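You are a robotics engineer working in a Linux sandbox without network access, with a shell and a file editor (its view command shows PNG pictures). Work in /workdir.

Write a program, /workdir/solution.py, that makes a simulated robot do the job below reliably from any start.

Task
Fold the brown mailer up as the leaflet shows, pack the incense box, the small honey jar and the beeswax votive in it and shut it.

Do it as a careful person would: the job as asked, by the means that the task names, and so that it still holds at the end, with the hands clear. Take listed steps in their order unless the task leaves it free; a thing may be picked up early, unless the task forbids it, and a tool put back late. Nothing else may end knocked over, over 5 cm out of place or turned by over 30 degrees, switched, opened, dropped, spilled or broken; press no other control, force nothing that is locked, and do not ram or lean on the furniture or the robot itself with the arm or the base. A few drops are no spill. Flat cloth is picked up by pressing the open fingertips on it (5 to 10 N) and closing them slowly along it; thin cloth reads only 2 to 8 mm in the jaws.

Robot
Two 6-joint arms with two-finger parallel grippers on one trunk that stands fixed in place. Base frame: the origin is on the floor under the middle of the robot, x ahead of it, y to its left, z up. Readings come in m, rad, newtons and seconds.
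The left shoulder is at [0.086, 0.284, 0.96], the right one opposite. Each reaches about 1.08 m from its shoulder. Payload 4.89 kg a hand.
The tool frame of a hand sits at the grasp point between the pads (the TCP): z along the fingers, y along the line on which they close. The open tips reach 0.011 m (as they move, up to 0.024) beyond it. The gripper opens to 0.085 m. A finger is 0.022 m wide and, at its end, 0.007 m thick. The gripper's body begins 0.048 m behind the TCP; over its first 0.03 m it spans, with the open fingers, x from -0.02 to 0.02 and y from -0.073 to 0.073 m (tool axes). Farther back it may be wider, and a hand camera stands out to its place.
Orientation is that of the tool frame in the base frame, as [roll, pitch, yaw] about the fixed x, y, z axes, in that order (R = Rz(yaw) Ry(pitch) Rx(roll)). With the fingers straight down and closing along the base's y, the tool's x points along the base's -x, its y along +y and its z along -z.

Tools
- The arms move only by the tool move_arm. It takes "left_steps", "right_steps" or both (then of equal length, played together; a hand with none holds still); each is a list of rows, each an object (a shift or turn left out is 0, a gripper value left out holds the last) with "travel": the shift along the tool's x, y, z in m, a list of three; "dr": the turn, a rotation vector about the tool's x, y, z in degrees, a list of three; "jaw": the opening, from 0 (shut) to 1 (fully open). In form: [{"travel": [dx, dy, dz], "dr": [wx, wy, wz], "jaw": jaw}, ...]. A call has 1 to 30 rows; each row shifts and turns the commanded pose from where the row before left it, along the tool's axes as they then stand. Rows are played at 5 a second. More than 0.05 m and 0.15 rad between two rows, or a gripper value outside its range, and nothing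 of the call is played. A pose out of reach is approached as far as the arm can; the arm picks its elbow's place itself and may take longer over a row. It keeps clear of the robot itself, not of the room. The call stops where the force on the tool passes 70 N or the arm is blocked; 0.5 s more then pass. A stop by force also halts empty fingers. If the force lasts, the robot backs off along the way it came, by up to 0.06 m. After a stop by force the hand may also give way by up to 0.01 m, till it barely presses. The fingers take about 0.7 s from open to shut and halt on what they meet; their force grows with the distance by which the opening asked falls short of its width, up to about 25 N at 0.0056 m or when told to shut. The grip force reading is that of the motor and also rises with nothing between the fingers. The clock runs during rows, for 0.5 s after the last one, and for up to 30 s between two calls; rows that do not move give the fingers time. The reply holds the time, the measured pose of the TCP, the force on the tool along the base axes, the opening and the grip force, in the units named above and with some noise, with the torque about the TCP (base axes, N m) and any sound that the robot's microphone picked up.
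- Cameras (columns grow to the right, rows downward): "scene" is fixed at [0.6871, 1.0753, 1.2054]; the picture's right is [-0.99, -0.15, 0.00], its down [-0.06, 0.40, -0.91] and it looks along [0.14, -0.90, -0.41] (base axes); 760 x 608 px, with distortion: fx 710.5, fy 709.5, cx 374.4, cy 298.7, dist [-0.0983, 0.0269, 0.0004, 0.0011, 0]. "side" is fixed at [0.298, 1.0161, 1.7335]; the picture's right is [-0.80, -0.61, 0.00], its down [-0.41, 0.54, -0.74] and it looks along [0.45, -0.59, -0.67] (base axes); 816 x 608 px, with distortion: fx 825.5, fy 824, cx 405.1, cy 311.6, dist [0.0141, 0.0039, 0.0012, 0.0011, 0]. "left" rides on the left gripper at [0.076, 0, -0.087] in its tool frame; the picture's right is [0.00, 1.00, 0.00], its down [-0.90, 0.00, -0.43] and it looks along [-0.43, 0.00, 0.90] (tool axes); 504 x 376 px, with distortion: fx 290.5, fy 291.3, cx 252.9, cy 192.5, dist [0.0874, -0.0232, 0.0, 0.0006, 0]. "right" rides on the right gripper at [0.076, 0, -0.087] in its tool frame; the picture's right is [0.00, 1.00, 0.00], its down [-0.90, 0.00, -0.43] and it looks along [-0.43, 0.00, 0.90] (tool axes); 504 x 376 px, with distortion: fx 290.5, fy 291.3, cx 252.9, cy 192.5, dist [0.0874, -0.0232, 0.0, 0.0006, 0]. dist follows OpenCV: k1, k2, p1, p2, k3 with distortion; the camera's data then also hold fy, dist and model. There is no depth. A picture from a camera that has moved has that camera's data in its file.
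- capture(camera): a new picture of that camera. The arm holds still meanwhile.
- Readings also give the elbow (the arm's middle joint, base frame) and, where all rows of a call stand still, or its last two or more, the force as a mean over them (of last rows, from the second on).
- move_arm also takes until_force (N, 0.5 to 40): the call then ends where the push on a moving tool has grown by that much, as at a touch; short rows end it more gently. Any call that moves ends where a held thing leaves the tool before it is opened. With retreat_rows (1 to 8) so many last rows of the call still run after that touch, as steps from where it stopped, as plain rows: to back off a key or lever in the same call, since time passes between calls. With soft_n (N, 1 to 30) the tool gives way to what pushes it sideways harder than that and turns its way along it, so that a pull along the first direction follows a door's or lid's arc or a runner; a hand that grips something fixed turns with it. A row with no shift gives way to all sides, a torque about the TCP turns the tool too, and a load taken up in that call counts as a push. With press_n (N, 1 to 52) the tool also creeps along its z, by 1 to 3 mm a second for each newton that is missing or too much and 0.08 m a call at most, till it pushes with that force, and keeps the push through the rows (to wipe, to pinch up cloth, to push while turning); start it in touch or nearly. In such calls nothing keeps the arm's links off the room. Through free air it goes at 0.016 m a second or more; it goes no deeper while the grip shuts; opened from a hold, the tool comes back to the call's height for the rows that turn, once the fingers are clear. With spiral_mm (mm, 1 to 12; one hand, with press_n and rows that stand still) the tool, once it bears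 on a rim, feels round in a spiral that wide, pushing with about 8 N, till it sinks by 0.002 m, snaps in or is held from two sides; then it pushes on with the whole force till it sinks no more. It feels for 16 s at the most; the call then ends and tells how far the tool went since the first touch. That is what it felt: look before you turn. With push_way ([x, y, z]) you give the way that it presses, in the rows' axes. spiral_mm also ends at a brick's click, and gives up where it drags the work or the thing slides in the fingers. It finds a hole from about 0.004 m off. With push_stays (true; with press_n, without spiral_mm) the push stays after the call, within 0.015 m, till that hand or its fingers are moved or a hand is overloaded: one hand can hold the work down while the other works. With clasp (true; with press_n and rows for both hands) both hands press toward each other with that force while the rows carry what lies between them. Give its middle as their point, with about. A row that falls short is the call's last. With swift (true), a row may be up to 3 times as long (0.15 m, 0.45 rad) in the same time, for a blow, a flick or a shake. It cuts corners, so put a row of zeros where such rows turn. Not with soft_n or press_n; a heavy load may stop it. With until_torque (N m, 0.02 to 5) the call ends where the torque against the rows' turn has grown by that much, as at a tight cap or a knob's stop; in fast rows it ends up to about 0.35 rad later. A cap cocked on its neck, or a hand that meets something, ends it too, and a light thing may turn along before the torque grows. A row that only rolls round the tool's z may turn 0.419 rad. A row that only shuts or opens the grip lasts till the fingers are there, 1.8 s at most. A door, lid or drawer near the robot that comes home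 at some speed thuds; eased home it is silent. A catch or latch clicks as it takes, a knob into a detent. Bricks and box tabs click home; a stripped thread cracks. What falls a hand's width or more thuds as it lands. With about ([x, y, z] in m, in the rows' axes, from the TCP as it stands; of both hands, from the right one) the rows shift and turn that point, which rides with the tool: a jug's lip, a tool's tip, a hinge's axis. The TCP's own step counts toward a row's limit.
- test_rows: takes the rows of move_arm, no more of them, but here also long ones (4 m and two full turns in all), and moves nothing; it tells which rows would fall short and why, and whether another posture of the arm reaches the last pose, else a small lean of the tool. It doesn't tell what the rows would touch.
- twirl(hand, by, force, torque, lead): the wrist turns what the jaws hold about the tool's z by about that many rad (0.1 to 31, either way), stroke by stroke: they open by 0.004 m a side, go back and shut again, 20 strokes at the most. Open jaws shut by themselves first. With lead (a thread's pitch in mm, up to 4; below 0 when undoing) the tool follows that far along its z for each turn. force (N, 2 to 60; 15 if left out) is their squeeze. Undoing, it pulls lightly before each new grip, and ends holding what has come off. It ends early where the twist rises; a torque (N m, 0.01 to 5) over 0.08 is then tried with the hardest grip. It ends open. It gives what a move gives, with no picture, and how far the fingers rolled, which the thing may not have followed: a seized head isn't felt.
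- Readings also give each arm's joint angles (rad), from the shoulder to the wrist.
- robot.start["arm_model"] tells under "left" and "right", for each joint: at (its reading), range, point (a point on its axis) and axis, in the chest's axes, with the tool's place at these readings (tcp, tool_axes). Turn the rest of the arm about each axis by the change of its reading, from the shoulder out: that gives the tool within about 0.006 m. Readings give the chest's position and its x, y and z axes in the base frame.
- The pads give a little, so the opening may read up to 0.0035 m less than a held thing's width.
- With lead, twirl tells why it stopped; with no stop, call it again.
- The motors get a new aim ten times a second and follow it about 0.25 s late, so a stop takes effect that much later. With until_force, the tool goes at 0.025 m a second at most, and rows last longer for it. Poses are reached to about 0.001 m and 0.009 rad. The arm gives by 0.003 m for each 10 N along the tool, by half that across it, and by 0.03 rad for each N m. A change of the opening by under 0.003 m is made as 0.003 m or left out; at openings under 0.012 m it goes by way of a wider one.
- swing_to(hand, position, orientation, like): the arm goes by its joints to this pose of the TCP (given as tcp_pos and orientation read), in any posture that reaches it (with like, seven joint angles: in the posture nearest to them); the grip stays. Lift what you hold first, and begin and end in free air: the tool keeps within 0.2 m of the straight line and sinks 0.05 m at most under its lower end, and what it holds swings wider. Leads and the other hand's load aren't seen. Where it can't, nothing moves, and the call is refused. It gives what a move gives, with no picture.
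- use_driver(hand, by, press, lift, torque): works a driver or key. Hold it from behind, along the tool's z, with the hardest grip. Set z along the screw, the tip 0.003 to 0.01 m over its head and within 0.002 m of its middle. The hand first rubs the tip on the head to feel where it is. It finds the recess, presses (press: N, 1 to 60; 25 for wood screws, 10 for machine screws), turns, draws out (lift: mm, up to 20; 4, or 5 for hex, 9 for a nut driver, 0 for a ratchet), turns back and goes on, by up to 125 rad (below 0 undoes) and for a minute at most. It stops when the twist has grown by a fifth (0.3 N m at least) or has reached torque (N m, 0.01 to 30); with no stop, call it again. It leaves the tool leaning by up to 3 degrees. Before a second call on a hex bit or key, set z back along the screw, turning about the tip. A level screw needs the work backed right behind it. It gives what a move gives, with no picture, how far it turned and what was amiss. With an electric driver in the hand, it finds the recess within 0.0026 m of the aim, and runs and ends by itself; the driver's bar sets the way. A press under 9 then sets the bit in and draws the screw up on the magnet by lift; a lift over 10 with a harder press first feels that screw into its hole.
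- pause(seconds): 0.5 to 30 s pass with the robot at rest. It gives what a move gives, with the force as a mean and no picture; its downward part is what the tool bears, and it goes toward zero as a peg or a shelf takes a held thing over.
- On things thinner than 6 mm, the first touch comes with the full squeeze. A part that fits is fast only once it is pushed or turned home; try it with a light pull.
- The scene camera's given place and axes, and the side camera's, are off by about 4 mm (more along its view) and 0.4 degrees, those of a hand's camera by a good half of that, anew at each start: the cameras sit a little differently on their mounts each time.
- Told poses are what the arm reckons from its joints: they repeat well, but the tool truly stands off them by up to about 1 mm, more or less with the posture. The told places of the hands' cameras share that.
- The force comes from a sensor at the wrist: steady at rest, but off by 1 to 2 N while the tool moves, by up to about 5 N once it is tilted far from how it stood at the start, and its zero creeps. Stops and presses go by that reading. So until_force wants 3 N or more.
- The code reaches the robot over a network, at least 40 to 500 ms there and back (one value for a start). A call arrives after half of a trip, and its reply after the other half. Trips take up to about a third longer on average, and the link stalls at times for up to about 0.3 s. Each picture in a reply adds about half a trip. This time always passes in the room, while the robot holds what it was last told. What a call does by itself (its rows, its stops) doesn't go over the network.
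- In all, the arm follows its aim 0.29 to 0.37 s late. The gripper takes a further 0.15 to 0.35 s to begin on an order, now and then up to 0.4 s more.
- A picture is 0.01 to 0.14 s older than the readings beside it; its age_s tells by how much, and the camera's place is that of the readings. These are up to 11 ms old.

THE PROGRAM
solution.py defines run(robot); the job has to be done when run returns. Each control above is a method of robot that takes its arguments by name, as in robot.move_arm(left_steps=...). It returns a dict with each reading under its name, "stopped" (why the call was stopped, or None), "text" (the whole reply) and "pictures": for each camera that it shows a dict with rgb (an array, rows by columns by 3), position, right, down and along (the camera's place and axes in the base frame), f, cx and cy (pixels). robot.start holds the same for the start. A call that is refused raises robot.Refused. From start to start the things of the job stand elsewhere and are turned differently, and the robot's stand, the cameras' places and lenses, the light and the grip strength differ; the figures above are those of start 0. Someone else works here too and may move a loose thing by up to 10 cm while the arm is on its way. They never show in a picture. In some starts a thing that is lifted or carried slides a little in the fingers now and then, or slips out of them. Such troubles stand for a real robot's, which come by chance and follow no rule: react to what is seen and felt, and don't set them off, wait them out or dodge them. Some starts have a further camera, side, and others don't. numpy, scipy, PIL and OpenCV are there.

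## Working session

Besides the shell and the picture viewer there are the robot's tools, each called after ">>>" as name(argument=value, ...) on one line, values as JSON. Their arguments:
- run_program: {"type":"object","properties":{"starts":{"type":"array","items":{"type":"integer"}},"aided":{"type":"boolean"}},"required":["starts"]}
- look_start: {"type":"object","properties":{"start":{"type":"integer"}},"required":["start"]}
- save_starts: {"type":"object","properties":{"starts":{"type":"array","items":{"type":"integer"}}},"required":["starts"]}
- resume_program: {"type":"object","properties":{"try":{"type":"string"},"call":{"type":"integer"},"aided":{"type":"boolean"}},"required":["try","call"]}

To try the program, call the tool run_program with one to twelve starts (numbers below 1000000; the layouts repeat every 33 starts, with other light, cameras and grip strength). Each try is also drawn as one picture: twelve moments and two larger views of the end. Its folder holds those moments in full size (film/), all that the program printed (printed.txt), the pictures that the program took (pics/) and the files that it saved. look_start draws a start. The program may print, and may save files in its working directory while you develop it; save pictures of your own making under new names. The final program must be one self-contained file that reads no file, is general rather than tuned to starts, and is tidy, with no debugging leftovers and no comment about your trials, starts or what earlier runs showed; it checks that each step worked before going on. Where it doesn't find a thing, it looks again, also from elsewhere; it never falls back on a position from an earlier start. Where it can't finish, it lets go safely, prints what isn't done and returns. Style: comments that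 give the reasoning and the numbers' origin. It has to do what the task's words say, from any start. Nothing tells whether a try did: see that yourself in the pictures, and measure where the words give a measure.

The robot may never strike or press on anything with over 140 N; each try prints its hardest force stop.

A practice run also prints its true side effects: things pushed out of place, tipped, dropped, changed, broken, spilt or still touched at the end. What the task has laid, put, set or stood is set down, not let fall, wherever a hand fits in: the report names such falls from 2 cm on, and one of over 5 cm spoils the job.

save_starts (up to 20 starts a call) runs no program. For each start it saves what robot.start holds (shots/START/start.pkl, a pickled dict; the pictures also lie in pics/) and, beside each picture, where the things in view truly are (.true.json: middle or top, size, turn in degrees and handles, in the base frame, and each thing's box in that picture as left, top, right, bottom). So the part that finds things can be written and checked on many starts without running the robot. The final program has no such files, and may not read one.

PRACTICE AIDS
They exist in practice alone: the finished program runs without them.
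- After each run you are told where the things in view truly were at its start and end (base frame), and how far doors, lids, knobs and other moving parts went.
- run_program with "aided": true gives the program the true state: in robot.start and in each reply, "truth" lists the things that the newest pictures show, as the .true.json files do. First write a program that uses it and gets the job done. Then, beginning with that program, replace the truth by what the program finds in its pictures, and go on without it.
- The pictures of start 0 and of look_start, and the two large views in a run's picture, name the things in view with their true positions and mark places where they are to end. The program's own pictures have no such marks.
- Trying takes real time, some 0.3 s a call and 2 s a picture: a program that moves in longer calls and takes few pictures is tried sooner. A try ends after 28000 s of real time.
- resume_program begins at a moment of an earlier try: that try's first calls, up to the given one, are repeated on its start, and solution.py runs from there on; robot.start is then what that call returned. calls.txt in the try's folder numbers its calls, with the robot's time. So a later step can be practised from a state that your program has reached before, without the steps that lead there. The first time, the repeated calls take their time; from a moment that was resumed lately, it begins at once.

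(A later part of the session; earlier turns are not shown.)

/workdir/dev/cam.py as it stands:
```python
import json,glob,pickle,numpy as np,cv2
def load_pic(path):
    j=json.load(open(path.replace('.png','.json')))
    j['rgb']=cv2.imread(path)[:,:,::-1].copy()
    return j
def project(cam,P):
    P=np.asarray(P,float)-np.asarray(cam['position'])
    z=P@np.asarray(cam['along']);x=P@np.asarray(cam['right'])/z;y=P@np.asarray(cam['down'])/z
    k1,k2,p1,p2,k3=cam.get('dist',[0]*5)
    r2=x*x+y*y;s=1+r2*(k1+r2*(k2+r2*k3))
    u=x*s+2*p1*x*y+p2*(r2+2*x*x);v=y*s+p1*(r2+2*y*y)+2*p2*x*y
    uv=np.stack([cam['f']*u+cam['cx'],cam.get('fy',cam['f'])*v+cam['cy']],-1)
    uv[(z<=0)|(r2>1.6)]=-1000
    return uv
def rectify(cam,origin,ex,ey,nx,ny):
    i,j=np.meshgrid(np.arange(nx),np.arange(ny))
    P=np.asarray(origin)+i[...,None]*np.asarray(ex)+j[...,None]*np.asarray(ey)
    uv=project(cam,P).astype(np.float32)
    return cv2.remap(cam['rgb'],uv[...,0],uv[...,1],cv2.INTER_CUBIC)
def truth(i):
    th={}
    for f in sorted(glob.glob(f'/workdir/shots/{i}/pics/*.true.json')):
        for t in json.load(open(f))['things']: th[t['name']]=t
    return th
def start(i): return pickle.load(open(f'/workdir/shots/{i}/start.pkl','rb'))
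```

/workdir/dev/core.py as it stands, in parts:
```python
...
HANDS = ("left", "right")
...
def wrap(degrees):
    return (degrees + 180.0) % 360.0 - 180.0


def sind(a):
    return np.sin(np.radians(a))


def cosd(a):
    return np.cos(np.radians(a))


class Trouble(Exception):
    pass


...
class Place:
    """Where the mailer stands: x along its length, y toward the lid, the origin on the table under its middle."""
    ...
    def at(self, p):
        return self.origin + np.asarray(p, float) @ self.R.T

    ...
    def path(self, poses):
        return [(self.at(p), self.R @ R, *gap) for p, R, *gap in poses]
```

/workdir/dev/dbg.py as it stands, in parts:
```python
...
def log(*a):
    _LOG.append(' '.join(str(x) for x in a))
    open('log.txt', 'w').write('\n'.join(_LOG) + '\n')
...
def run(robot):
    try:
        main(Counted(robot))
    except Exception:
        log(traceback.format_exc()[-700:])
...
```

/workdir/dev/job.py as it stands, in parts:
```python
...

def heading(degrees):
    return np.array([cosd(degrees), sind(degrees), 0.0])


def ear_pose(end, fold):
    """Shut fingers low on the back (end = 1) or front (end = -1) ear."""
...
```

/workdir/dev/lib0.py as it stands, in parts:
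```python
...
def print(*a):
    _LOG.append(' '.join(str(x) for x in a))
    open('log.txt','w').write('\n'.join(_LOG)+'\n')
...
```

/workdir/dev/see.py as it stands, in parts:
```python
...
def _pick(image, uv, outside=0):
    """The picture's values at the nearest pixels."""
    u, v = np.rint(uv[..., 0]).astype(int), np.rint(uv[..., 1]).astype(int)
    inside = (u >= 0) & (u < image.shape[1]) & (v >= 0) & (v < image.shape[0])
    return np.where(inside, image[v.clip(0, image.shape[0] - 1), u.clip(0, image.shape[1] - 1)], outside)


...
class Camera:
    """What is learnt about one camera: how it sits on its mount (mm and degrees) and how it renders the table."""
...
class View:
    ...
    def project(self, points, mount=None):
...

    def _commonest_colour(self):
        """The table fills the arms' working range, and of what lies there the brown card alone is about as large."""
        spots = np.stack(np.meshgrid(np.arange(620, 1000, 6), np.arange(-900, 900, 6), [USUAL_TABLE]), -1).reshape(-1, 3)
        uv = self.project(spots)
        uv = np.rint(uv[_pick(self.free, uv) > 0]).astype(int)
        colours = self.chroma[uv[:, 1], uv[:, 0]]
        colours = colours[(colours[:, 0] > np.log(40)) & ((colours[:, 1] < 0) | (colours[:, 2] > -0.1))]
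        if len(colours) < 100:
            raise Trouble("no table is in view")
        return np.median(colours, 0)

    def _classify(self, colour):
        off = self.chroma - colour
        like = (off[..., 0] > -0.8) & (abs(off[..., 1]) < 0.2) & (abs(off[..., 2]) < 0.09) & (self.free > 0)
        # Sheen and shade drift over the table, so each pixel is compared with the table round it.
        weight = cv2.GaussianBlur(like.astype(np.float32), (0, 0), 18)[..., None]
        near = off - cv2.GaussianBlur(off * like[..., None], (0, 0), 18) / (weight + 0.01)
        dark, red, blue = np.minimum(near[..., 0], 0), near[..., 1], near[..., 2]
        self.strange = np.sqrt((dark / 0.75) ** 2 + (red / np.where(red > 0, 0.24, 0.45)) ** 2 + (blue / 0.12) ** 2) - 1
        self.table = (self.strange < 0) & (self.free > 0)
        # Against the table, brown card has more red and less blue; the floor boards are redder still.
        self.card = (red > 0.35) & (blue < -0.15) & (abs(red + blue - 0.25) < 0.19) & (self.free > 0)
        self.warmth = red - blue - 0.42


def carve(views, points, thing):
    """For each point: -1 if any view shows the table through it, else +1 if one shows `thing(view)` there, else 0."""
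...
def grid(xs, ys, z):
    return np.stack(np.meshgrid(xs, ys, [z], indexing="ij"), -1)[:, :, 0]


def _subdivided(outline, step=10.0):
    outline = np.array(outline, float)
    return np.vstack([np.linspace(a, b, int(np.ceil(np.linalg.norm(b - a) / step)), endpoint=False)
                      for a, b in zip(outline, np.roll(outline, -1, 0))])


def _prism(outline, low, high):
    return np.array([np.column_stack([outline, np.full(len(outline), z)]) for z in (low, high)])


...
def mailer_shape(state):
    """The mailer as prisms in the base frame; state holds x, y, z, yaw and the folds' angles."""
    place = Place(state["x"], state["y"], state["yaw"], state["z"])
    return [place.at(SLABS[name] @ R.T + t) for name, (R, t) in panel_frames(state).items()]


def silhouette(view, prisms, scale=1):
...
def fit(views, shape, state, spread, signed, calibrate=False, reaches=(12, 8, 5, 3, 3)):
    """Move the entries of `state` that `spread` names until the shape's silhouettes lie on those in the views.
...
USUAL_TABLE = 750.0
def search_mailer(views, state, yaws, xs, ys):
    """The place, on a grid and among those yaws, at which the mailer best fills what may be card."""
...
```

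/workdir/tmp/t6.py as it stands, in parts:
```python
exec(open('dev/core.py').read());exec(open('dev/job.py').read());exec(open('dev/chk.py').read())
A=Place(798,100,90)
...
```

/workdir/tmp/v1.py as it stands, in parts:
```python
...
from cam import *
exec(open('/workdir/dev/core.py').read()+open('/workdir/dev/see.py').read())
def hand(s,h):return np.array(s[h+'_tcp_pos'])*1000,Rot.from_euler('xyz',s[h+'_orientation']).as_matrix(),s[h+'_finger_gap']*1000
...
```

>>> run_program(starts=[3,14,17,27,29,31], aided=true)

```text
start 3: the program ran to its end; ended at 10 s after 6 calls; force stops 0; side effects: none; picture: runs/039_start3/film.png
truly, at the start (base frame, m): brown mailer middle [0.751, 0.258, 0.741], turned -100.0 degrees; incense box middle [0.817, -0.125, 0.753], turned -23.0 degrees; brown mailer inside top [0.754, 0.258, 0.743], turned -100.0 degrees; small honey jar middle [0.861, 0.47, 0.759], turned 47.0 degrees; beeswax votive middle [0.936, 0.481, 0.756], turned 3.0 degrees; brown mailer left front ear middle [0.691, 0.393, 0.741], turned to -0.0 degrees (shut 90.0, open 0.0); brown mailer front wall middle [0.669, 0.273, 0.741], turned to -0.0 degrees (shut 90.0, open 0.0); brown mailer right inner wall middle [0.716, 0.06, 0.741], turned to 0.0 degrees (shut 90.0, open 0.0); brown mailer right wall top middle [0.722, 0.093, 0.741], turned to 0.0 degrees (shut 90.0, open 0.0); brown mailer left wall top middle [0.779, 0.424, 0.741], turned to 0.0 degrees (shut 90.0, open 0.0); brown mailer left outer wall middle [0.773, 0.39, 0.741], turned to -0.0 degrees (shut 90.0, open 0.0); brown mailer left inner wall middle [0.785, 0.457, 0.741], turned to 0.0 degrees (shut 90.0, open 0.0); brown mailer right front ear middle [0.649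, 0.151, 0.741], turned to -0.0 degrees (shut 90.0, open 0.0); brown mailer right outer wall middle [0.728, 0.126, 0.741], turned to -0.0 degrees (shut 90.0, open 0.0)
truly, at the end (base frame, m): brown mailer middle [0.751, 0.258, 0.741], turned -100.0 degrees; incense box middle [0.817, -0.125, 0.753], turned -23.0 degrees; brown mailer inside top [0.754, 0.258, 0.743], turned -100.0 degrees; small honey jar middle [0.861, 0.47, 0.759], turned 47.0 degrees; beeswax votive middle [0.936, 0.481, 0.756], turned 3.0 degrees; brown mailer right front ear middle [0.649, 0.151, 0.741], turned to -0.0 degrees (shut 90.0, open 0.0); brown mailer right outer wall middle [0.728, 0.126, 0.741], turned to -0.0 degrees (shut 90.0, open 0.0); brown mailer right wall top middle [0.722, 0.093, 0.741], turned to 0.0 degrees (shut 90.0, open 0.0); brown mailer front wall middle [0.669, 0.273, 0.741], turned to -0.0 degrees (shut 90.0, open 0.0); brown mailer right inner wall middle [0.716, 0.06, 0.741], turned to 0.0 degrees (shut 90.0, open 0.0); brown mailer right back ear middle [0.81, 0.123, 0.741], turned to 0.0 degrees (shut 90.0, open 0.0); brown mailer back wall middle [0.832, 0.244, 0.741], turned to -0.0 degrees (shut 90.0, open 0.0)
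truly, parts that move: brown mailer left front ear turns from 90 (shut) to 0 (open) degrees: -0 at the start, -0 to -0 on the way, -0 at the end; brown mailer front wall turns from 90 (shut) to 0 (open) degrees: -0 at the start, -0 to -0 on the way, -0 at the end; brown mailer right inner wall turns from 90 (shut) to 0 (open) degrees: 0 at the start, 0 to 0 on the way, 0 at the end; brown mailer right wall top turns from 90 (shut) to 0 (open) degrees: 0 at the start, 0 to 0 on the way, 0 at the end; brown mailer left wall top turns from 90 (shut) to 0 (open) degrees: 0 at the start, 0 to 0 on the way, 0 at the end; brown mailer left outer wall turns from 90 (shut) to 0 (open) degrees: -0 at the start, -0 to -0 on the way, -0 at the end; brown mailer left inner wall turns from 90 (shut) to 0 (open) degrees: 0 at the start, 0 to 0 on the way, 0 at the end; brown mailer right front ear turns from 90 (shut) to 0 (open) degrees: -0 at the start, -0 to -0 on the way, -0 at the end

start 14: the program ran to its end; ended at 8 s after 6 calls; force stops 0; side effects: none; picture: runs/039_start14/film.png
truly, at the start (base frame, m): brown mailer middle [0.785, 0.332, 0.741], turned 150.0 degrees; incense box middle [0.824, -0.001, 0.753], turned 41.0 degrees; brown mailer inside top [0.783, 0.329, 0.743], turned 150.0 degrees; small honey jar middle [0.738, 0.68, 0.759], turned 114.0 degrees; beeswax votive middle [0.792, 0.557, 0.756], turned -158.0 degrees; brown mailer tuck flap middle [0.663, 0.123, 0.741], turned to -0.0 degrees (shut 90.0, open 0.0); brown mailer lid middle [0.703, 0.19, 0.741], turned to -0.0 degrees (shut 90.0, open 0.0); brown mailer right lid wing middle [0.604, 0.247, 0.741], turned to 0.0 degrees (shut 90.0, open 0.0); brown mailer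 right inner wall middle [0.611, 0.433, 0.741], turned to -0.0 degrees (shut 90.0, open 0.0); brown mailer left lid wing middle [0.801, 0.132, 0.741], turned to 0.0 degrees (shut 90.0, open 0.0); brown mailer right wall top middle [0.64, 0.416, 0.741], turned to -0.0 degrees (shut 90.0, open 0.0); brown mailer back wall middle [0.743, 0.26, 0.741], turned to -0.0 degrees (shut 90.0, open 0.0); brown mailer right back ear middle [0.638, 0.323, 0.741], turned to 0.0 degrees (shut 90.0, open 0.0); brown mailer right outer wall middle [0.669, 0.399, 0.741], turned to -0.0 degrees (shut 90.0, open 0.0); brown mailer left back ear middle [0.851, 0.2, 0.741], turned to 0.0 degrees (shut 90.0, open 0.0); brown mailer right front ear middle [0.72, 0.464, 0.741], turned to -0.0 degrees (shut 90.0, open 0.0)
truly, at the end (base frame, m): brown mailer middle [0.785, 0.332, 0.741], turned 150.0 degrees; incense box middle [0.824, -0.001, 0.753], turned 41.0 degrees; brown mailer inside top [0.783, 0.329, 0.743], turned 150.0 degrees; small honey jar middle [0.738, 0.68, 0.759], turned 114.0 degrees; beeswax votive middle [0.792, 0.557, 0.756], turned -158.0 degrees; brown mailer lid middle [0.703, 0.19, 0.741], turned to -0.0 degrees (shut 90.0, open 0.0); brown mailer tuck flap middle [0.663, 0.123, 0.741], turned to -0.0 degrees (shut 90.0, open 0.0); brown mailer right lid wing middle [0.604, 0.247, 0.741], turned to 0.0 degrees (shut 90.0, open 0.0); brown mailer back wall middle [0.743, 0.26, 0.741], turned to -0.0 degrees (shut 90.0, open 0.0); brown mailer left lid wing middle [0.801, 0.132, 0.741], turned to 0.0 degrees (shut 90.0, open 0.0); brown mailer right back ear middle [0.638, 0.323, 0.741], turned to 0.0 degrees (shut 90.0, open 0.0); brown mailer left back ear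 middle [0.851, 0.2, 0.741], turned to 0.0 degrees (shut 90.0, open 0.0)
truly, parts that move: brown mailer tuck flap turns from 90 (shut) to 0 (open) degrees: -0 at the start, -0 to -0 on the way, -0 at the end; brown mailer lid turns from 90 (shut) to 0 (open) degrees: -0 at the start, -0 to -0 on the way, -0 at the end; brown mailer right lid wing turns from 90 (shut) to 0 (open) degrees: 0 at the start, 0 to 0 on the way, 0 at the end; brown mailer right inner wall turns from 90 (shut) to 0 (open) degrees: -0 at the start, -0 to -0 on the way, -0 at the end; brown mailer left lid wing turns from 90 (shut) to 0 (open) degrees: 0 at the start, 0 to 0 on the way, 0 at the end; brown mailer right wall top turns from 90 (shut) to 0 (open) degrees: -0 at the start, -0 to -0 on the way, -0 at the end; brown mailer back wall turns from 90 (shut) to 0 (open) degrees: -0 at the start, -0 to -0 on the way, -0 at the end; brown mailer right back ear turns from 90 (shut) to 0 (open) degrees: 0 at the start, 0 to 0 on the way, 0 at the end

start 17: the program ran to its end; ended at 10 s after 6 calls; force stops 0; side effects: none; picture: runs/039_start17/film.png
truly, at the start (base frame, m): brown mailer middle [0.767, 0.232, 0.741], turned -101.0 degrees; incense box middle [0.854, -0.002, 0.753], turned -98.0 degrees; brown mailer inside top [0.771, 0.231, 0.743], turned -101.0 degrees; small honey jar middle [1.052, 0.387, 0.759], turned 44.0 degrees; beeswax votive middle [0.916, 0.421, 0.756], turned -16.0 degrees; brown mailer left front ear middle [0.71, 0.368, 0.741], turned to -0.0 degrees (shut 90.0, open 0.0); brown mailer right inner wall middle [0.729, 0.034, 0.741], turned to 0.0 degrees (shut 90.0, open 0.0); brown mailer right front ear middle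 [0.663, 0.126, 0.741], turned to -0.0 degrees (shut 90.0, open 0.0); brown mailer right wall top middle [0.735, 0.067, 0.741], turned to 0.0 degrees (shut 90.0, open 0.0); brown mailer front wall middle [0.686, 0.247, 0.741], turned to -0.0 degrees (shut 90.0, open 0.0); brown mailer right outer wall middle [0.741, 0.1, 0.741], turned to -0.0 degrees (shut 90.0, open 0.0); brown mailer left wall top middle [0.799, 0.396, 0.741], turned to 0.0 degrees (shut 90.0, open 0.0); brown mailer left outer wall middle [0.792, 0.363, 0.741], turned to -0.0 degrees (shut 90.0, open 0.0); brown mailer left inner wall middle [0.805, 0.429, 0.741], turned to 0.0 degrees (shut 90.0, open 0.0)
truly, at the end (base frame, m): brown mailer middle [0.767, 0.232, 0.741], turned -101.0 degrees; incense box middle [0.854, -0.002, 0.753], turned -98.0 degrees; brown mailer inside top [0.771, 0.231, 0.743], turned -101.0 degrees; small honey jar middle [1.052, 0.387, 0.759], turned 44.0 degrees; beeswax votive middle [0.916, 0.421, 0.756], turned -16.0 degrees; brown mailer right front ear middle [0.663, 0.126, 0.741], turned to -0.0 degrees (shut 90.0, open 0.0); brown mailer front wall middle [0.686, 0.247, 0.741], turned to -0.0 degrees (shut 90.0, open 0.0); brown mailer right outer wall middle [0.741, 0.1, 0.741], turned to -0.0 degrees (shut 90.0, open 0.0); brown mailer right wall top middle [0.735, 0.067, 0.741], turned to 0.0 degrees (shut 90.0, open 0.0); brown mailer right inner wall middle [0.729, 0.034, 0.741], turned to 0.0 degrees (shut 90.0, open 0.0); brown mailer right back ear middle [0.823, 0.095, 0.741], turned to 0.0 degrees (shut 90.0, open 0.0); brown mailer back wall middle [0.848, 0.216, 0.741], turned to -0.0 degrees (shut 90.0, open 0.0); brown mailer left front ear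 middle [0.71, 0.368, 0.741], turned to -0.0 degrees (shut 90.0, open 0.0)
truly, parts that move: brown mailer left front ear turns from 90 (shut) to 0 (open) degrees: -0 at the start, -0 to -0 on the way, -0 at the end; brown mailer right inner wall turns from 90 (shut) to 0 (open) degrees: 0 at the start, 0 to 0 on the way, 0 at the end; brown mailer right front ear turns from 90 (shut) to 0 (open) degrees: -0 at the start, -0 to -0 on the way, -0 at the end; brown mailer right wall top turns from 90 (shut) to 0 (open) degrees: 0 at the start, 0 to 0 on the way, 0 at the end; brown mailer front wall turns from 90 (shut) to 0 (open) degrees: -0 at the start, -0 to -0 on the way, -0 at the end; brown mailer right outer wall turns from 90 (shut) to 0 (open) degrees: -0 at the start, -0 to -0 on the way, -0 at the end; brown mailer left wall top turns from 90 (shut) to 0 (open) degrees: 0 at the start, 0 to 0 on the way, 0 at the end; brown mailer left outer wall turns from 90 (shut) to 0 (open) degrees: -0 at the start, -0 to -0 on the way, -0 at the end

start 27: the program ran to its end; ended at 8 s after 6 calls; force stops 0; side effects: none; picture: runs/039_start27/film.png
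truly, at the start (base frame, m): brown mailer middle [0.72, -0.338, 0.741], turned -72.0 degrees; incense box middle [0.946, -0.573, 0.753], turned -157.0 degrees; brown mailer inside top [0.724, -0.336, 0.743], turned -72.0 degrees; small honey jar middle [0.782, -0.025, 0.759], turned 51.0 degrees; beeswax votive middle [0.92, -0.062, 0.756], turned 9.0 degrees; brown mailer right front ear middle [0.681, -0.48, 0.741], turned to -0.0 degrees (shut 90.0, open 0.0); brown mailer front wall middle [0.642, -0.364, 0.741], turned to -0.0 degrees (shut 90.0, open 0.0); brown mailer right outer wall middle [0.762, -0.465, 0.741], turned to -0.0 degrees (shut 90.0, open 0.0); brown mailer right wall top middle [0.773, -0.497, 0.741], turned to 0.0 degrees (shut 90.0, open 0.0); brown mailer right inner wall middle [0.783, -0.529, 0.741], turned to 0.0 degrees (shut 90.0, open 0.0); brown mailer left inner wall middle [0.657, -0.147, 0.741], turned to 0.0 degrees (shut 90.0, open 0.0); brown mailer left wall top middle [0.667, -0.178, 0.741], turned to 0.0 degrees (shut 90.0, open 0.0); brown mailer left front ear middle [0.604, -0.247, 0.741], turned to -0.0 degrees (shut 90.0, open 0.0); brown mailer left outer wall middle [0.678, -0.21, 0.741], turned to -0.0 degrees (shut 90.0, open 0.0); brown mailer right back ear middle [0.836, -0.429, 0.741], turned to 0.0 degrees (shut 90.0, open 0.0); brown mailer left back ear middle [0.759, -0.195, 0.741], turned to 0.0 degrees (shut 90.0, open 0.0)
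truly, at the end (base frame, m): brown mailer middle [0.72, -0.338, 0.741], turned -72.0 degrees; incense box middle [0.946, -0.573, 0.753], turned -157.0 degrees; brown mailer inside top [0.724, -0.336, 0.743], turned -72.0 degrees; small honey jar middle [0.782, -0.025, 0.759], turned 51.0 degrees; beeswax votive middle [0.92, -0.062, 0.756], turned 9.0 degrees; brown mailer left wall top middle [0.667, -0.178, 0.741], turned to 0.0 degrees (shut 90.0, open 0.0); brown mailer left inner wall middle [0.657, -0.147, 0.741], turned to 0.0 degrees (shut 90.0, open 0.0); brown mailer left outer wall middle [0.678, -0.21, 0.741], turned to -0.0 degrees (shut 90.0, open 0.0); brown mailer left back ear middle [0.759, -0.195, 0.741], turned to 0.0 degrees (shut 90.0, open 0.0); brown mailer left front ear middle [0.604, -0.247, 0.741], turned to -0.0 degrees (shut 90.0, open 0.0); brown mailer left lid wing middle [0.84, -0.177, 0.741], turned to 0.0 degrees (shut 90.0, open 0.0); brown mailer back wall middle [0.799, -0.312, 0.741], turned to -0.0 degrees (shut 90.0, open 0.0); brown mailer front wall middle [0.642, -0.364, 0.741], turned to -0.0 degrees (shut 90.0, open 0.0)
truly, parts that move: brown mailer right front ear turns from 90 (shut) to 0 (open) degrees: -0 at the start, -0 to -0 on the way, -0 at the end; brown mailer front wall turns from 90 (shut) to 0 (open) degrees: -0 at the start, -0 to -0 on the way, -0 at the end; brown mailer right outer wall turns from 90 (shut) to 0 (open) degrees: -0 at the start, -0 to -0 on the way, -0 at the end; brown mailer right wall top turns from 90 (shut) to 0 (open) degrees: 0 at the start, 0 to 0 on the way, 0 at the end; brown mailer right inner wall turns from 90 (shut) to 0 (open) degrees: 0 at the start, 0 to 0 on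 the way, 0 at the end; brown mailer left inner wall turns from 90 (shut) to 0 (open) degrees: 0 at the start, 0 to 0 on the way, 0 at the end; brown mailer left wall top turns from 90 (shut) to 0 (open) degrees: 0 at the start, 0 to 0 on the way, 0 at the end; brown mailer left front ear turns from 90 (shut) to 0 (open) degrees: -0 at the start, -0 to -0 on the way, -0 at the end

start 29: the program ran to its end; ended at 9 s after 6 calls; force stops 0; side effects: none; picture: runs/039_start29/film.png
truly, at the start (base frame, m): brown mailer middle [0.728, 0.15, 0.741], turned -87.0 degrees; incense box middle [0.858, -0.131, 0.753], turned -126.0 degrees; brown mailer inside top [0.732, 0.15, 0.743], turned -87.0 degrees; small honey jar middle [1.014, 0.314, 0.759], turned -75.0 degrees; beeswax votive middle [0.815, 0.362, 0.756], turned 113.0 degrees; brown mailer left front ear middle [0.641, 0.269, 0.741], turned to -0.0 degrees (shut 90.0, open 0.0); brown mailer left inner wall middle [0.719, 0.351, 0.741], turned to 0.0 degrees (shut 90.0, open 0.0); brown mailer left wall top middle [0.72, 0.318, 0.741], turned to 0.0 degrees (shut 90.0, open 0.0); brown mailer left outer wall middle [0.722, 0.284, 0.741], turned to -0.0 degrees (shut 90.0, open 0.0); brown mailer front wall middle [0.645, 0.146, 0.741], turned to -0.0 degrees (shut 90.0, open 0.0); brown mailer right inner wall middle [0.737, -0.051, 0.741], turned to 0.0 degrees (shut 90.0, open 0.0); brown mailer left back ear middle [0.804, 0.276, 0.741], turned to 0.0 degrees (shut 90.0, open 0.0); brown mailer right front ear middle [0.652, 0.023, 0.741], turned to -0.0 degrees (shut 90.0, open 0.0); brown mailer right wall top middle [0.736, -0.018, 0.741], turned to 0.0 degrees (shut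 90.0, open 0.0); brown mailer right outer wall middle [0.734, 0.016, 0.741], turned to -0.0 degrees (shut 90.0, open 0.0); brown mailer back wall middle [0.811, 0.154, 0.741], turned to -0.0 degrees (shut 90.0, open 0.0)
truly, at the end (base frame, m): brown mailer middle [0.728, 0.15, 0.741], turned -87.0 degrees; incense box middle [0.858, -0.131, 0.753], turned -126.0 degrees; brown mailer inside top [0.732, 0.15, 0.743], turned -87.0 degrees; small honey jar middle [1.014, 0.314, 0.759], turned -75.0 degrees; beeswax votive middle [0.815, 0.362, 0.756], turned 113.0 degrees; brown mailer front wall middle [0.645, 0.146, 0.741], turned to -0.0 degrees (shut 90.0, open 0.0); brown mailer left front ear middle [0.641, 0.269, 0.741], turned to -0.0 degrees (shut 90.0, open 0.0); brown mailer left outer wall middle [0.722, 0.284, 0.741], turned to -0.0 degrees (shut 90.0, open 0.0); brown mailer right inner wall middle [0.737, -0.051, 0.741], turned to 0.0 degrees (shut 90.0, open 0.0); brown mailer back wall middle [0.811, 0.154, 0.741], turned to -0.0 degrees (shut 90.0, open 0.0); brown mailer right front ear middle [0.652, 0.023, 0.741], turned to -0.0 degrees (shut 90.0, open 0.0); brown mailer left wall top middle [0.72, 0.318, 0.741], turned to 0.0 degrees (shut 90.0, open 0.0); brown mailer right outer wall middle [0.734, 0.016, 0.741], turned to -0.0 degrees (shut 90.0, open 0.0); brown mailer right wall top middle [0.736, -0.018, 0.741], turned to 0.0 degrees (shut 90.0, open 0.0); brown mailer left back ear middle [0.804, 0.276, 0.741], turned to 0.0 degrees (shut 90.0, open 0.0); brown mailer left inner wall middle [0.719, 0.351, 0.741], turned to 0.0 degrees (shut 90.0, open 0.0)
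truly, parts that move: brown mailer left front ear turns from 90 (shut) to 0 (open) degrees: -0 at the start, -0 to -0 on the way, -0 at the end; brown mailer left inner wall turns from 90 (shut) to 0 (open) degrees: 0 at the start, 0 to 0 on the way, 0 at the end; brown mailer left wall top turns from 90 (shut) to 0 (open) degrees: 0 at the start, 0 to 0 on the way, 0 at the end; brown mailer left outer wall turns from 90 (shut) to 0 (open) degrees: -0 at the start, -0 to -0 on the way, -0 at the end; brown mailer front wall turns from 90 (shut) to 0 (open) degrees: -0 at the start, -0 to -0 on the way, -0 at the end; brown mailer right inner wall turns from 90 (shut) to 0 (open) degrees: 0 at the start, 0 to 0 on the way, 0 at the end; brown mailer left back ear turns from 90 (shut) to 0 (open) degrees: 0 at the start, 0 to 0 on the way, 0 at the end; brown mailer right front ear turns from 90 (shut) to 0 (open) degrees: -0 at the start, -0 to -0 on the way, -0 at the end

start 31: the program ran to its end; ended at 9 s after 6 calls; force stops 0; side effects: none; picture: runs/039_start31/film.png
truly, at the start (base frame, m): brown mailer middle [0.787, 0.23, 0.741], turned -85.0 degrees; incense box middle [1.007, -0.016, 0.753], turned 12.0 degrees; brown mailer inside top [0.791, 0.23, 0.743], turned -85.0 degrees; small honey jar middle [0.802, 0.518, 0.759], turned 128.0 degrees; beeswax votive middle [0.908, 0.428, 0.756], turned -30.0 degrees; brown mailer right front ear middle [0.715, 0.1, 0.741], turned to -0.0 degrees (shut 90.0, open 0.0); brown mailer right inner wall middle [0.803, 0.029, 0.741], turned to 0.0 degrees (shut 90.0, open 0.0); brown mailer right wall top middle [0.8, 0.062, 0.741], turned to 0.0 degrees (shut 90.0, open 0.0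); brown mailer right outer wall middle [0.797, 0.096, 0.741], turned to -0.0 degrees (shut 90.0, open 0.0); brown mailer left front ear middle [0.695, 0.346, 0.741], turned to -0.0 degrees (shut 90.0, open 0.0); brown mailer front wall middle [0.704, 0.223, 0.741], turned to -0.0 degrees (shut 90.0, open 0.0); brown mailer left inner wall middle [0.771, 0.43, 0.741], turned to 0.0 degrees (shut 90.0, open 0.0); brown mailer left wall top middle [0.773, 0.397, 0.741], turned to 0.0 degrees (shut 90.0, open 0.0); brown mailer left outer wall middle [0.776, 0.363, 0.741], turned to -0.0 degrees (shut 90.0, open 0.0); brown mailer right back ear middle [0.878, 0.114, 0.741], turned to 0.0 degrees (shut 90.0, open 0.0)
truly, at the end (base frame, m): brown mailer middle [0.787, 0.23, 0.741], turned -85.0 degrees; incense box middle [1.007, -0.016, 0.753], turned 12.0 degrees; brown mailer inside top [0.791, 0.23, 0.743], turned -85.0 degrees; small honey jar middle [0.802, 0.518, 0.759], turned 128.0 degrees; beeswax votive middle [0.908, 0.428, 0.756], turned -30.0 degrees; brown mailer front wall middle [0.704, 0.223, 0.741], turned to -0.0 degrees (shut 90.0, open 0.0); brown mailer right front ear middle [0.715, 0.1, 0.741], turned to -0.0 degrees (shut 90.0, open 0.0); brown mailer right outer wall middle [0.797, 0.096, 0.741], turned to -0.0 degrees (shut 90.0, open 0.0); brown mailer right wall top middle [0.8, 0.062, 0.741], turned to 0.0 degrees (shut 90.0, open 0.0); brown mailer left front ear middle [0.695, 0.346, 0.741], turned to -0.0 degrees (shut 90.0, open 0.0); brown mailer right inner wall middle [0.803, 0.029, 0.741], turned to 0.0 degrees (shut 90.0, open 0.0)
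truly, parts that move: brown mailer right front ear turns from 90 (shut) to 0 (open) degrees: -0 at the start, -0 to -0 on the way, -0 at the end; brown mailer right inner wall turns from 90 (shut) to 0 (open) degrees: 0 at the start, 0 to 0 on the way, 0 at the end; brown mailer right wall top turns from 90 (shut) to 0 (open) degrees: 0 at the start, 0 to 0 on the way, 0 at the end; brown mailer right outer wall turns from 90 (shut) to 0 (open) degrees: -0 at the start, -0 to -0 on the way, -0 at the end; brown mailer left front ear turns from 90 (shut) to 0 (open) degrees: -0 at the start, -0 to -0 on the way, -0 at the end; brown mailer front wall turns from 90 (shut) to 0 (open) degrees: -0 at the start, -0 to -0 on the way, -0 at the end; brown mailer left inner wall turns from 90 (shut) to 0 (open) degrees: 0 at the start, 0 to 0 on the way, 0 at the end; brown mailer left wall top turns from 90 (shut) to 0 (open) degrees: 0 at the start, 0 to 0 on the way, 0 at the end
```

```bash
cd /workdir && ls runs | tail -6; ls runs/039*/pics runs/039*; python3 - <<'E'
import cv2,glob,numpy as np
rows=[]
for d in sorted(glob.glob('/workdir/runs/*'))[-6:][::1][:6]:
    fs=[f for f in sorted(glob.glob(d+'/pics/*.png')) if '000_' not in f]
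    if len(fs)==4: rows.append(np.hstack([cv2.resize(cv2.imread(fs[k]),(440,328),interpolation=cv2.INTER_AREA) for k in (1,3,2,0)]))
cv2.imwrite('/workdir/tmp/a.png',np.vstack([rows[k] for k in (0,2,3,4)]))
E
```

```text
039_start14
039_start17
039_start27
039_start29
039_start3
039_start31
runs/039_start14:
calls.txt
film
film.png
pics
printed.txt
rec.pkl
solution.py

runs/039_start14/pics:
000_left.json
000_left.png
000_right.json
000_right.png
000_scene.json
000_scene.png
000_side.json
000_side.png
002_left.json
002_left.png
003_right.json
003_right.png
006_left.json
006_left.png
007_right.json
007_right.png

runs/039_start17:
calls.txt
film
film.png
pics
printed.txt
rec.pkl
solution.py

runs/039_start17/pics:
000_left.json
000_left.png
000_right.json
000_right.png
000_scene.json
000_scene.png
000_side.json
000_side.png
002_left.json
002_left.png
003_right.json
003_right.png
006_left.json
006_left.png
007_right.json
007_right.png

runs/039_start27:
calls.txt
film
film.png
pics
printed.txt
rec.pkl
solution.py

runs/039_start27/pics:
000_left.json
000_left.png
000_right.json
000_right.png
000_scene.json
000_scene.png
000_side.json
000_side.png
002_left.json
002_left.png
003_right.json
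003_right.png
006_left.json
006_left.png
007_right.json
007_right.png

runs/039_start29:
calls.txt
film
film.png
pics
printed.txt
rec.pkl
solution.py

runs/039_start29/pics:
000_left.json
000_left.png
000_right.json
000_right.png
000_scene.json
000_scene.png
000_side.json
000_side.png
002_left.json
002_left.png
003_right.json
003_right.png
006_left.json
006_left.png
007_right.json
007_right.png

runs/039_start3:
calls.txt
film
film.png
pics
printed.txt
rec.pkl
solution.py

runs/039_start3/pics:
000_left.json
000_left.png
000_right.json
000_right.png
000_scene.json
000_scene.png
000_side.json
000_side.png
002_left.json
002_left.png
003_right.json
003_right.png
006_left.json
006_left.png
007_right.json
007_right.png

runs/039_start31:
calls.txt
film
film.png
pics
printed.txt
rec.pkl
solution.py

runs/039_start31/pics:
000_left.json
000_left.png
000_right.json
000_right.png
000_scene.json
000_scene.png
000_side.json
000_side.png
002_left.json
002_left.png
003_right.json
003_right.png
006_left.json
006_left.png
007_right.json
007_right.png
```

View /workdir/tmp/a.png

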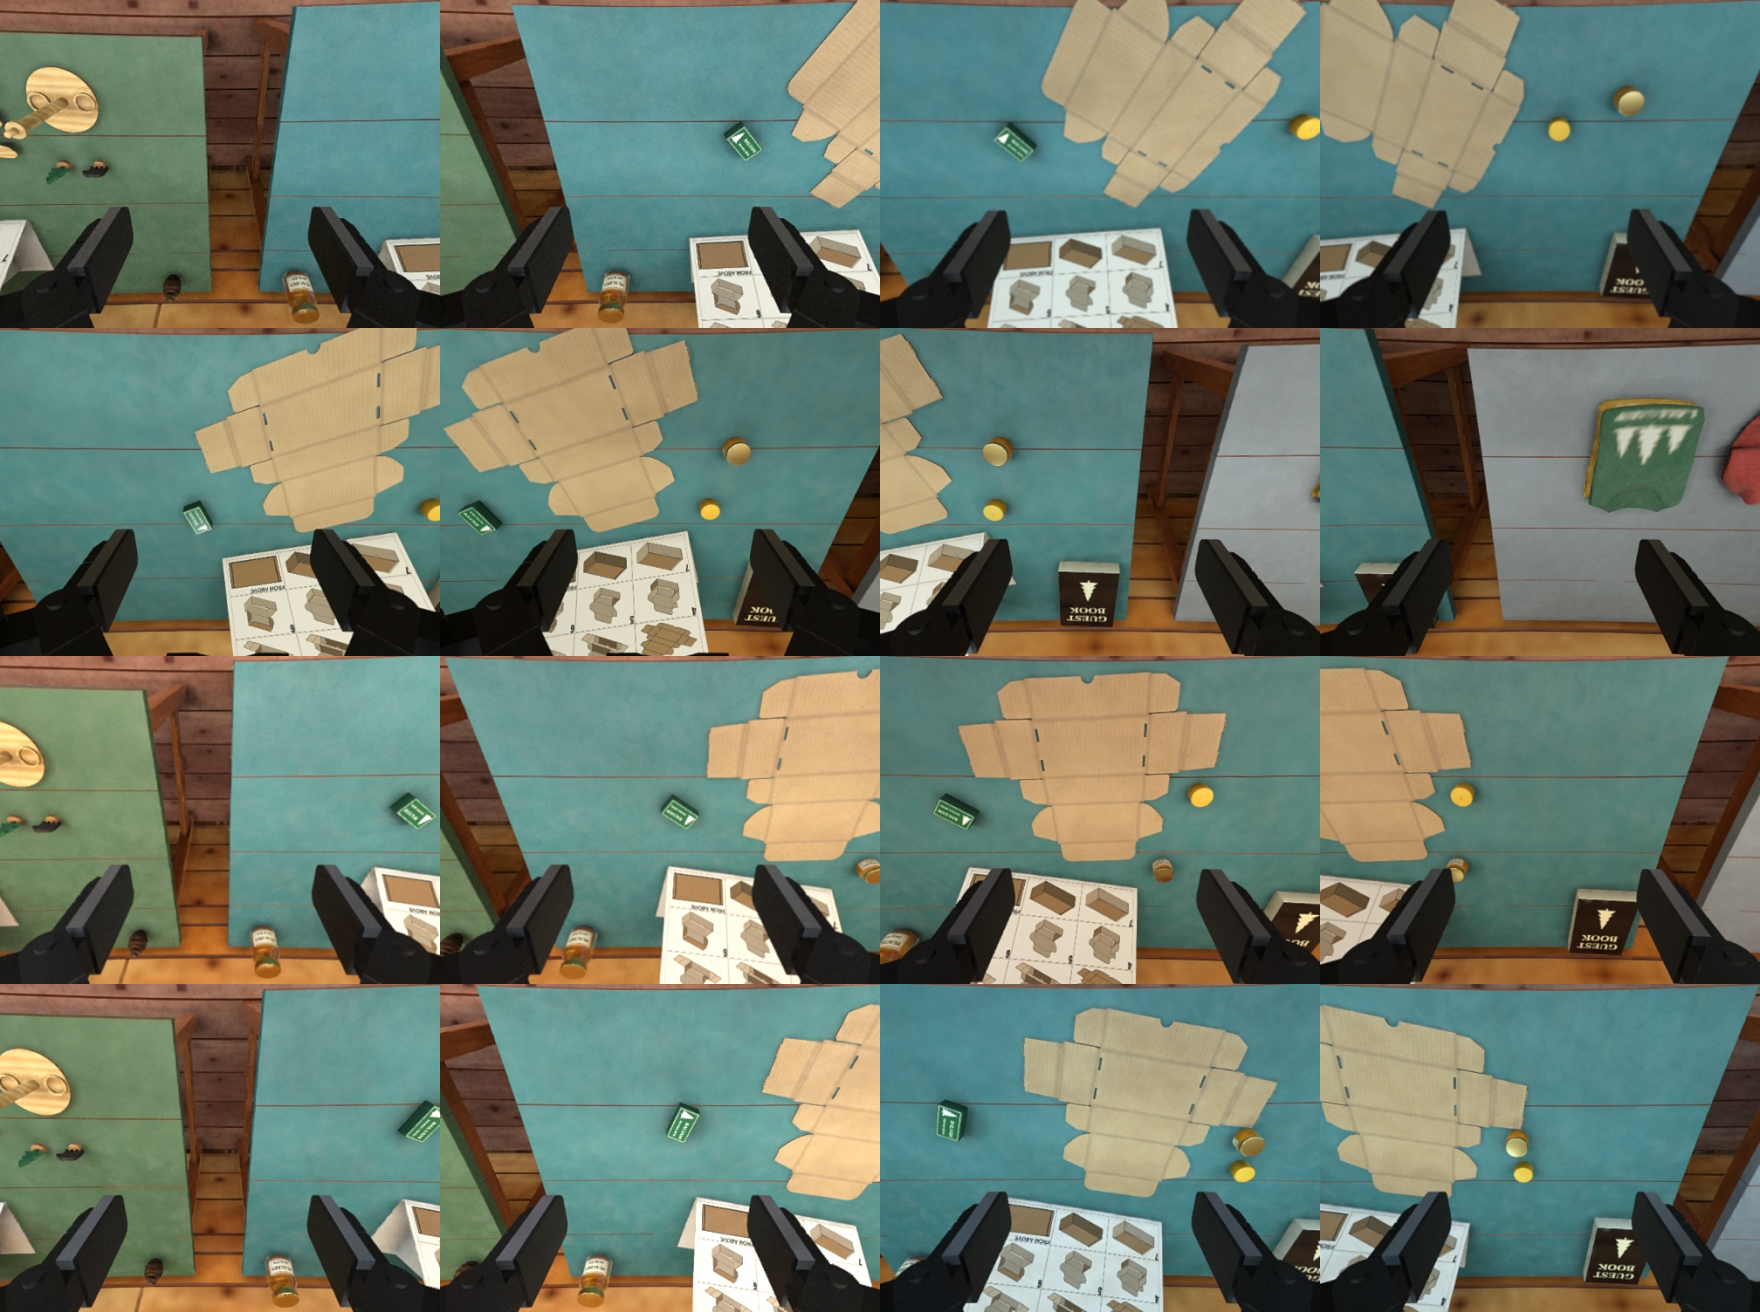

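```bash
cd /workdir && python3 - <<'E'
s=open('dev/see.py').read()
i=s.index('    def _commonest_colour');j=s.index('    def _classify')
s=s[:i]+'''    def _commonest_colour(self):
        """The table fills the space before the robot, and of what lies there the brown card alone is about as large."""
        uv = self.project(grid(np.arange(620, 1000, 5), np.arange(-300, 300, 5), USUAL_TABLE))
        uv = np.rint(uv[_pick(self.free, uv) > 0]).astype(int)
        colours = self.chroma[uv[:, 1], uv[:, 0]]
        colours = colours[(colours[:, 0] > np.log(40)) & (colours[:, 1] - colours[:, 2] < 0.15)]
        if len(colours) < 100:
            raise Trouble("no table is in view")
        alike = np.linalg.norm(colours[::20, None, 1:] - colours[:, 1:], axis=2) < 0.06
        return np.median(colours[alike[alike.sum(1).argmax()]], 0)

'''+s[j:]
s=s.replace('''        self.warmth = red - blue - 0.42
''','''        self.warmth, self.hue = red - blue - 0.42, near
''')
s+='''

def _circle(diameter):
    return [heading(a)[:2] * diameter / 2 for a in range(0, 360, 15)]


INCENSE, JAR, VOTIVE = "incense box", "honey jar", "votive"
# name: (outline, height, width in the jaws)
GOODS = {INCENSE: (_subdivided([(35, 21), (-35, 21), (-35, -21), (35, -21)], 8), 26.0, 42.0),
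         VOTIVE: (_circle(42), 33.0, 42.0),
         JAR: (_circle(46), 38.0, 46.0)}


def good_shape(name):
    prism = _prism(GOODS[name][0], 0, GOODS[name][1])
    return lambda s: [Place(s["x"], s["y"], s["yaw"], s["z"]).at(prism)]


def colour_match(name, views, prisms):
    """The share of the pixels in a silhouette that have that thing's colours."""
    hue = np.vstack([v.hue[(cv2.erode(silhouette(v, prisms), np.ones((3, 3), np.uint8)) & v.free) > 0] for v in views])
    if len(hue) < 30:
        return 0.0
    bright, red, blue = hue.T
    wax = (blue < -0.6) & (red + 0.65 * blue < 0.12) & (bright > -0.45)
    warm = red - blue > 0.75
    return {INCENSE: (~warm & (blue < 0)).mean(), VOTIVE: wax.mean(), JAR: min(1.3 * (warm & ~wax).mean(), 1)}[name]


def find_goods(views, mailer, names, xs, ys):
    """Those of the named goods that stand on the table within that grid."""
    cell = xs[1] - xs[0]
    hidden = {v: cv2.dilate(silhouette(v, mailer_shape(mailer)), np.ones((5, 5), np.uint8)) > 0 for v in views}
    solid = carve(views, grid(xs, ys, mailer["z"] + 16), lambda v: ~v.table & ~hidden[v] & (v.free > 0))
    # A thing is a solid patch with bare table round it.
    radius = np.linalg.norm(grid(*[np.arange(-(62 // cell), 62 // cell + 1) * cell] * 2, 0), axis=2)
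    disc, ring = radius < 19, (radius > 42) & (radius < 62)
    score = cv2.filter2D(solid, -1, disc / disc.sum()) - cv2.filter2D(solid, -1, ring / ring.sum())
    middle = cv2.filter2D(solid, -1, np.exp(-(radius / 22) ** 2))
    score = np.where(cv2.filter2D(solid, -1, disc / disc.sum()) > 0.6, score + middle / middle.max() * 0.3, 0)
    trials = []
    for _ in range(10):
        i, j = np.unravel_index(score.argmax(), score.shape)
        if score[i, j] < 1.0:
            break
        score[np.hypot(*np.meshgrid(xs - xs[i], ys - ys[j], indexing="ij")) < 40] = 0
        for name in names:
            shape, spread = good_shape(name), {"x": 10, "y": 10, **({"yaw": 30} if name == INCENSE else {})}
            for yaw in (0, 45, 90, 135) if name == INCENSE else (0,):
                state = {"x": xs[i], "y": ys[j], "z": mailer["z"], "yaw": yaw}
                if colour_match(name, views, shape(state)) > 0.3:
                    state, agree, share = fit(views, shape, state, spread, lambda v: v.strange, reaches=(12, 9, 6, 4, 3))
                    trials.append((share * colour_match(name, views, shape(state)) * (agree > 20), name, state, share))
    found = {}
    for merit, name, state, share in sorted(trials, key=lambda t: -t[0]):
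        if DEBUG: print(f"   {merit:.2f} {share:.2f} {name} {state['x']:.0f} {state['y']:.0f} {state['yaw']:.0f}")
        if merit > 0.3 and name not in found and all(np.hypot(state["x"] - s["x"], state["y"] - s["y"]) > 35 for s in found.values()):
            found[name] = state
    return found


DEBUG = False
'''
open('dev/see.py','w').write(s)
j=open('dev/job.py').read()
h='''def heading(degrees):
    return np.array([cosd(degrees), sind(degrees), 0.0])


'''
j=j.replace(h,'');open('dev/job.py','w').write(j)
c=open('dev/core.py').read().replace('class Trouble',h+'class Trouble');open('dev/core.py','w').write(c)
E
cat > dev/rec.py <<'E'
import sys,time,glob,pickle,cv2,numpy as np
def load(run):
    """recorded hand pictures of a run: (tag, hand, picture, hand pose, truth)"""
    d=sorted(glob.glob('/workdir/runs/'+run+'*'))[0] if not run.startswith('/') else run
    rec=pickle.load(open(d+'/rec.pkl','rb'))
    fs=[f for f in sorted(glob.glob(d+'/pics/*.png'),key=lambda f:int(f.split('/')[-1].split('_')[0])) if f.endswith(('left.png','right.png'))][-len(rec):]
    for r,f in zip(rec,fs):
        assert f.endswith(r[1]+'.png');r[2]['rgb']=cv2.imread(f)[:,:,::-1].copy()
    return rec
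E
cat > tmp/v2.py <<'E'
import sys,time;sys.path.insert(0,'/workdir/dev')
from cam import *;from rec import load
exec(open('/workdir/dev/core.py').read()+open('/workdir/dev/see.py').read());DEBUG=len(sys.argv)<4
for i in map(int,sys.argv[1:]):
    R=load(f'/workdir/runs/039_start{i}')[::-1];T=truth(i);m=T['brown mailer'];t0=time.time();C={h:Camera() for h in HANDS}
    V=[View(r[2],C[r[1]],r[3]) for r in R]
    st,sc=search_mailer(V,{'z':750},np.arange(-180,180,5),np.arange(600,1100,6),np.arange(-700,700,6))
    f,n,sh=fit(V,mailer_shape,st,{'x':20,'y':20,'z':20,'yaw':5},lambda v:v.warmth,calibrate=True);t1=time.time()
    o=f"{i} {sc:.2f} d={f['x']-m['centre'][0]*1000:.1f},{f['y']-m['centre'][1]*1000:.1f},{wrap(f['yaw']-m['yaw']):.1f} z={f['z']:.1f} n={n} {sh:.2f} | "
    G=find_goods(V,f,list(GOODS),np.arange(560,1200,3),np.arange(-950,950,3))
    for n,s in G.items():
        t=next(v for k,v in T.items() if n in k);o+=f"{n} {s['x']-t['centre'][0]*1000:.1f},{s['y']-t['centre'][1]*1000:.1f}"+(f",{wrap(2*(s['yaw']-t['yaw']))/2:.0f} " if n==INCENSE else ' ')
    print(o,f"{t1-t0:.1f} {time.time()-t1:.1f}")
E
python3 tmp/v2.py 3 14 17 27 29 31; python3 tmp/v2.py 17 29
```

```text
3 1.42 d=-2.1,-1.3,0.1 z=742.2 n=1217 0.96 | honey jar -2.1,-1.5 incense box -2.2,-2.2,0 votive -1.3,-1.4  0.6 1.0
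14 1.29 d=1.3,0.1,-0.2 z=739.9 n=1033 0.94 | honey jar 1.1,0.1 incense box 1.0,-0.8,0 votive 1.9,0.2  0.5 1.0
17 1.41 d=-1.7,-0.0,-0.0 z=743.4 n=1181 0.96 | incense box -2.1,-0.1,-0 honey jar -1.1,-0.4 votive 0.1,0.2  0.5 1.0
27 1.27 d=-0.0,2.4,0.3 z=738.4 n=1208 0.94 | incense box 203.8,470.4,79 honey jar -0.1,2.8 votive 1.4,3.0  0.5 1.0
29 1.38 d=-0.4,1.8,-0.4 z=743.4 n=1222 0.98 | incense box 290.8,-25.7,-66 honey jar 1.0,2.8 votive 0.3,2.1  0.4 1.0
31 1.40 d=-3.2,-3.1,-0.4 z=742.9 n=1138 0.97 | incense box 78.9,520.3,-9 honey jar -3.4,-3.3 votive -1.8,-2.5  0.5 0.9
   0.97 0.97 incense box 852 -2 82
   0.97 0.97 incense box 852 -2 82
   0.91 0.91 incense box 1131 -110 73
   0.91 0.91 incense box 1115 -120 165
   0.91 0.91 incense box 1115 -120 -14
   0.88 0.88 incense box 1131 -109 74
   0.73 0.83 honey jar 1051 387 0
   0.69 0.94 incense box 1116 694 88
   0.69 0.69 incense box 1092 265 77
   0.69 0.70 incense box 1111 283 7
   0.68 0.92 incense box 1116 694 87
   0.67 0.91 incense box 1116 694 88
   0.67 0.67 incense box 1092 266 77
   0.67 0.84 votive 916 421 0
   0.66 0.67 incense box 1106 283 7
   0.65 0.91 incense box 1130 680 -4
   0.60 0.71 incense box 1020 -96 -13
   0.60 0.71 incense box 1020 -96 166
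   0.48 0.49 incense box 1107 287 28
   0.43 0.46 incense box 1092 279 29
   0.41 0.42 incense box 1094 265 120
   0.40 0.45 incense box 865 -17 -6
   0.38 0.76 honey jar 1116 681 0
   0.37 0.58 incense box 1010 -79 77
   0.37 0.57 incense box 1010 -79 77
   0.31 0.32 incense box 850 -2 135
   0.31 0.32 incense box 1108 272 118
   0.19 0.54 votive 1051 383 0
   0.15 0.39 honey jar 1007 -92 0
   0.14 0.49 incense box 931 419 -12
   0.14 0.45 incense box 927 433 46
   0.13 0.35 incense box 1059 375 73
   0.13 0.45 incense box 1061 396 37
   0.12 0.48 incense box 929 413 144
   0.10 0.30 incense box 1062 381 157
   0.00 0.73 honey jar 690 870 0
   0.00 0.80 honey jar 733 871 0
17 1.41 d=-1.7,-0.0,-0.0 z=743.4 n=1181 0.96 | incense box -2.1,-0.1,-0 honey jar -1.1,-0.4 votive 0.1,0.2  0.5 1.0
   0.96 0.98 incense box 1149 -157 168
   0.96 0.98 incense box 1149 -157 -12
   0.95 0.98 incense box 1164 -146 79
   0.93 0.95 incense box 859 -129 54
   0.92 0.95 incense box 858 -129 54
   0.92 0.94 incense box 858 -129 54
   0.81 0.86 incense box 1122 243 5
   0.79 0.93 honey jar 1015 317 0
   0.76 0.78 incense box 1107 226 81
   0.67 0.80 votive 815 364 0
   0.63 0.97 incense box 1118 680 87
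   0.61 0.95 incense box 1118 678 87
   0.61 0.90 incense box 1130 630 173
   0.61 0.85 incense box 1117 645 87
   0.60 0.88 incense box 1130 630 -6
   0.60 0.83 incense box 1117 645 87
   0.59 0.90 incense box 1118 674 87
   0.50 0.57 incense box 856 -110 146
   0.49 0.51 incense box 1101 223 120
   0.44 0.64 incense box 1055 -139 -13
   0.44 0.63 incense box 1055 -138 167
   0.34 0.62 incense box 1132 677 -4
   0.33 0.57 incense box 1044 -123 79
   0.33 0.57 incense box 1044 -123 79
   0.29 0.32 incense box 1104 243 43
   0.21 0.48 incense box 1009 326 137
   0.16 0.41 honey jar 1041 -137 0
   0.16 0.42 incense box 823 374 46
   0.15 0.41 incense box 1010 308 46
   0.15 0.32 incense box 1018 307 106
   0.14 0.33 incense box 1028 319 11
   0.09 0.35 incense box 825 355 142
   0.08 0.37 incense box 812 350 68
   0.07 0.26 incense box 832 359 -18
   0.00 0.17 honey jar 634 822 0
   0.00 0.48 incense box 1154 -152 14
   0.00 0.38 honey jar 626 -517 0
29 1.38 d=-0.4,1.8,-0.4 z=743.4 n=1222 0.98 | incense box 290.8,-25.7,-66 honey jar 1.0,2.8 votive 0.3,2.1  0.5 1.0
```

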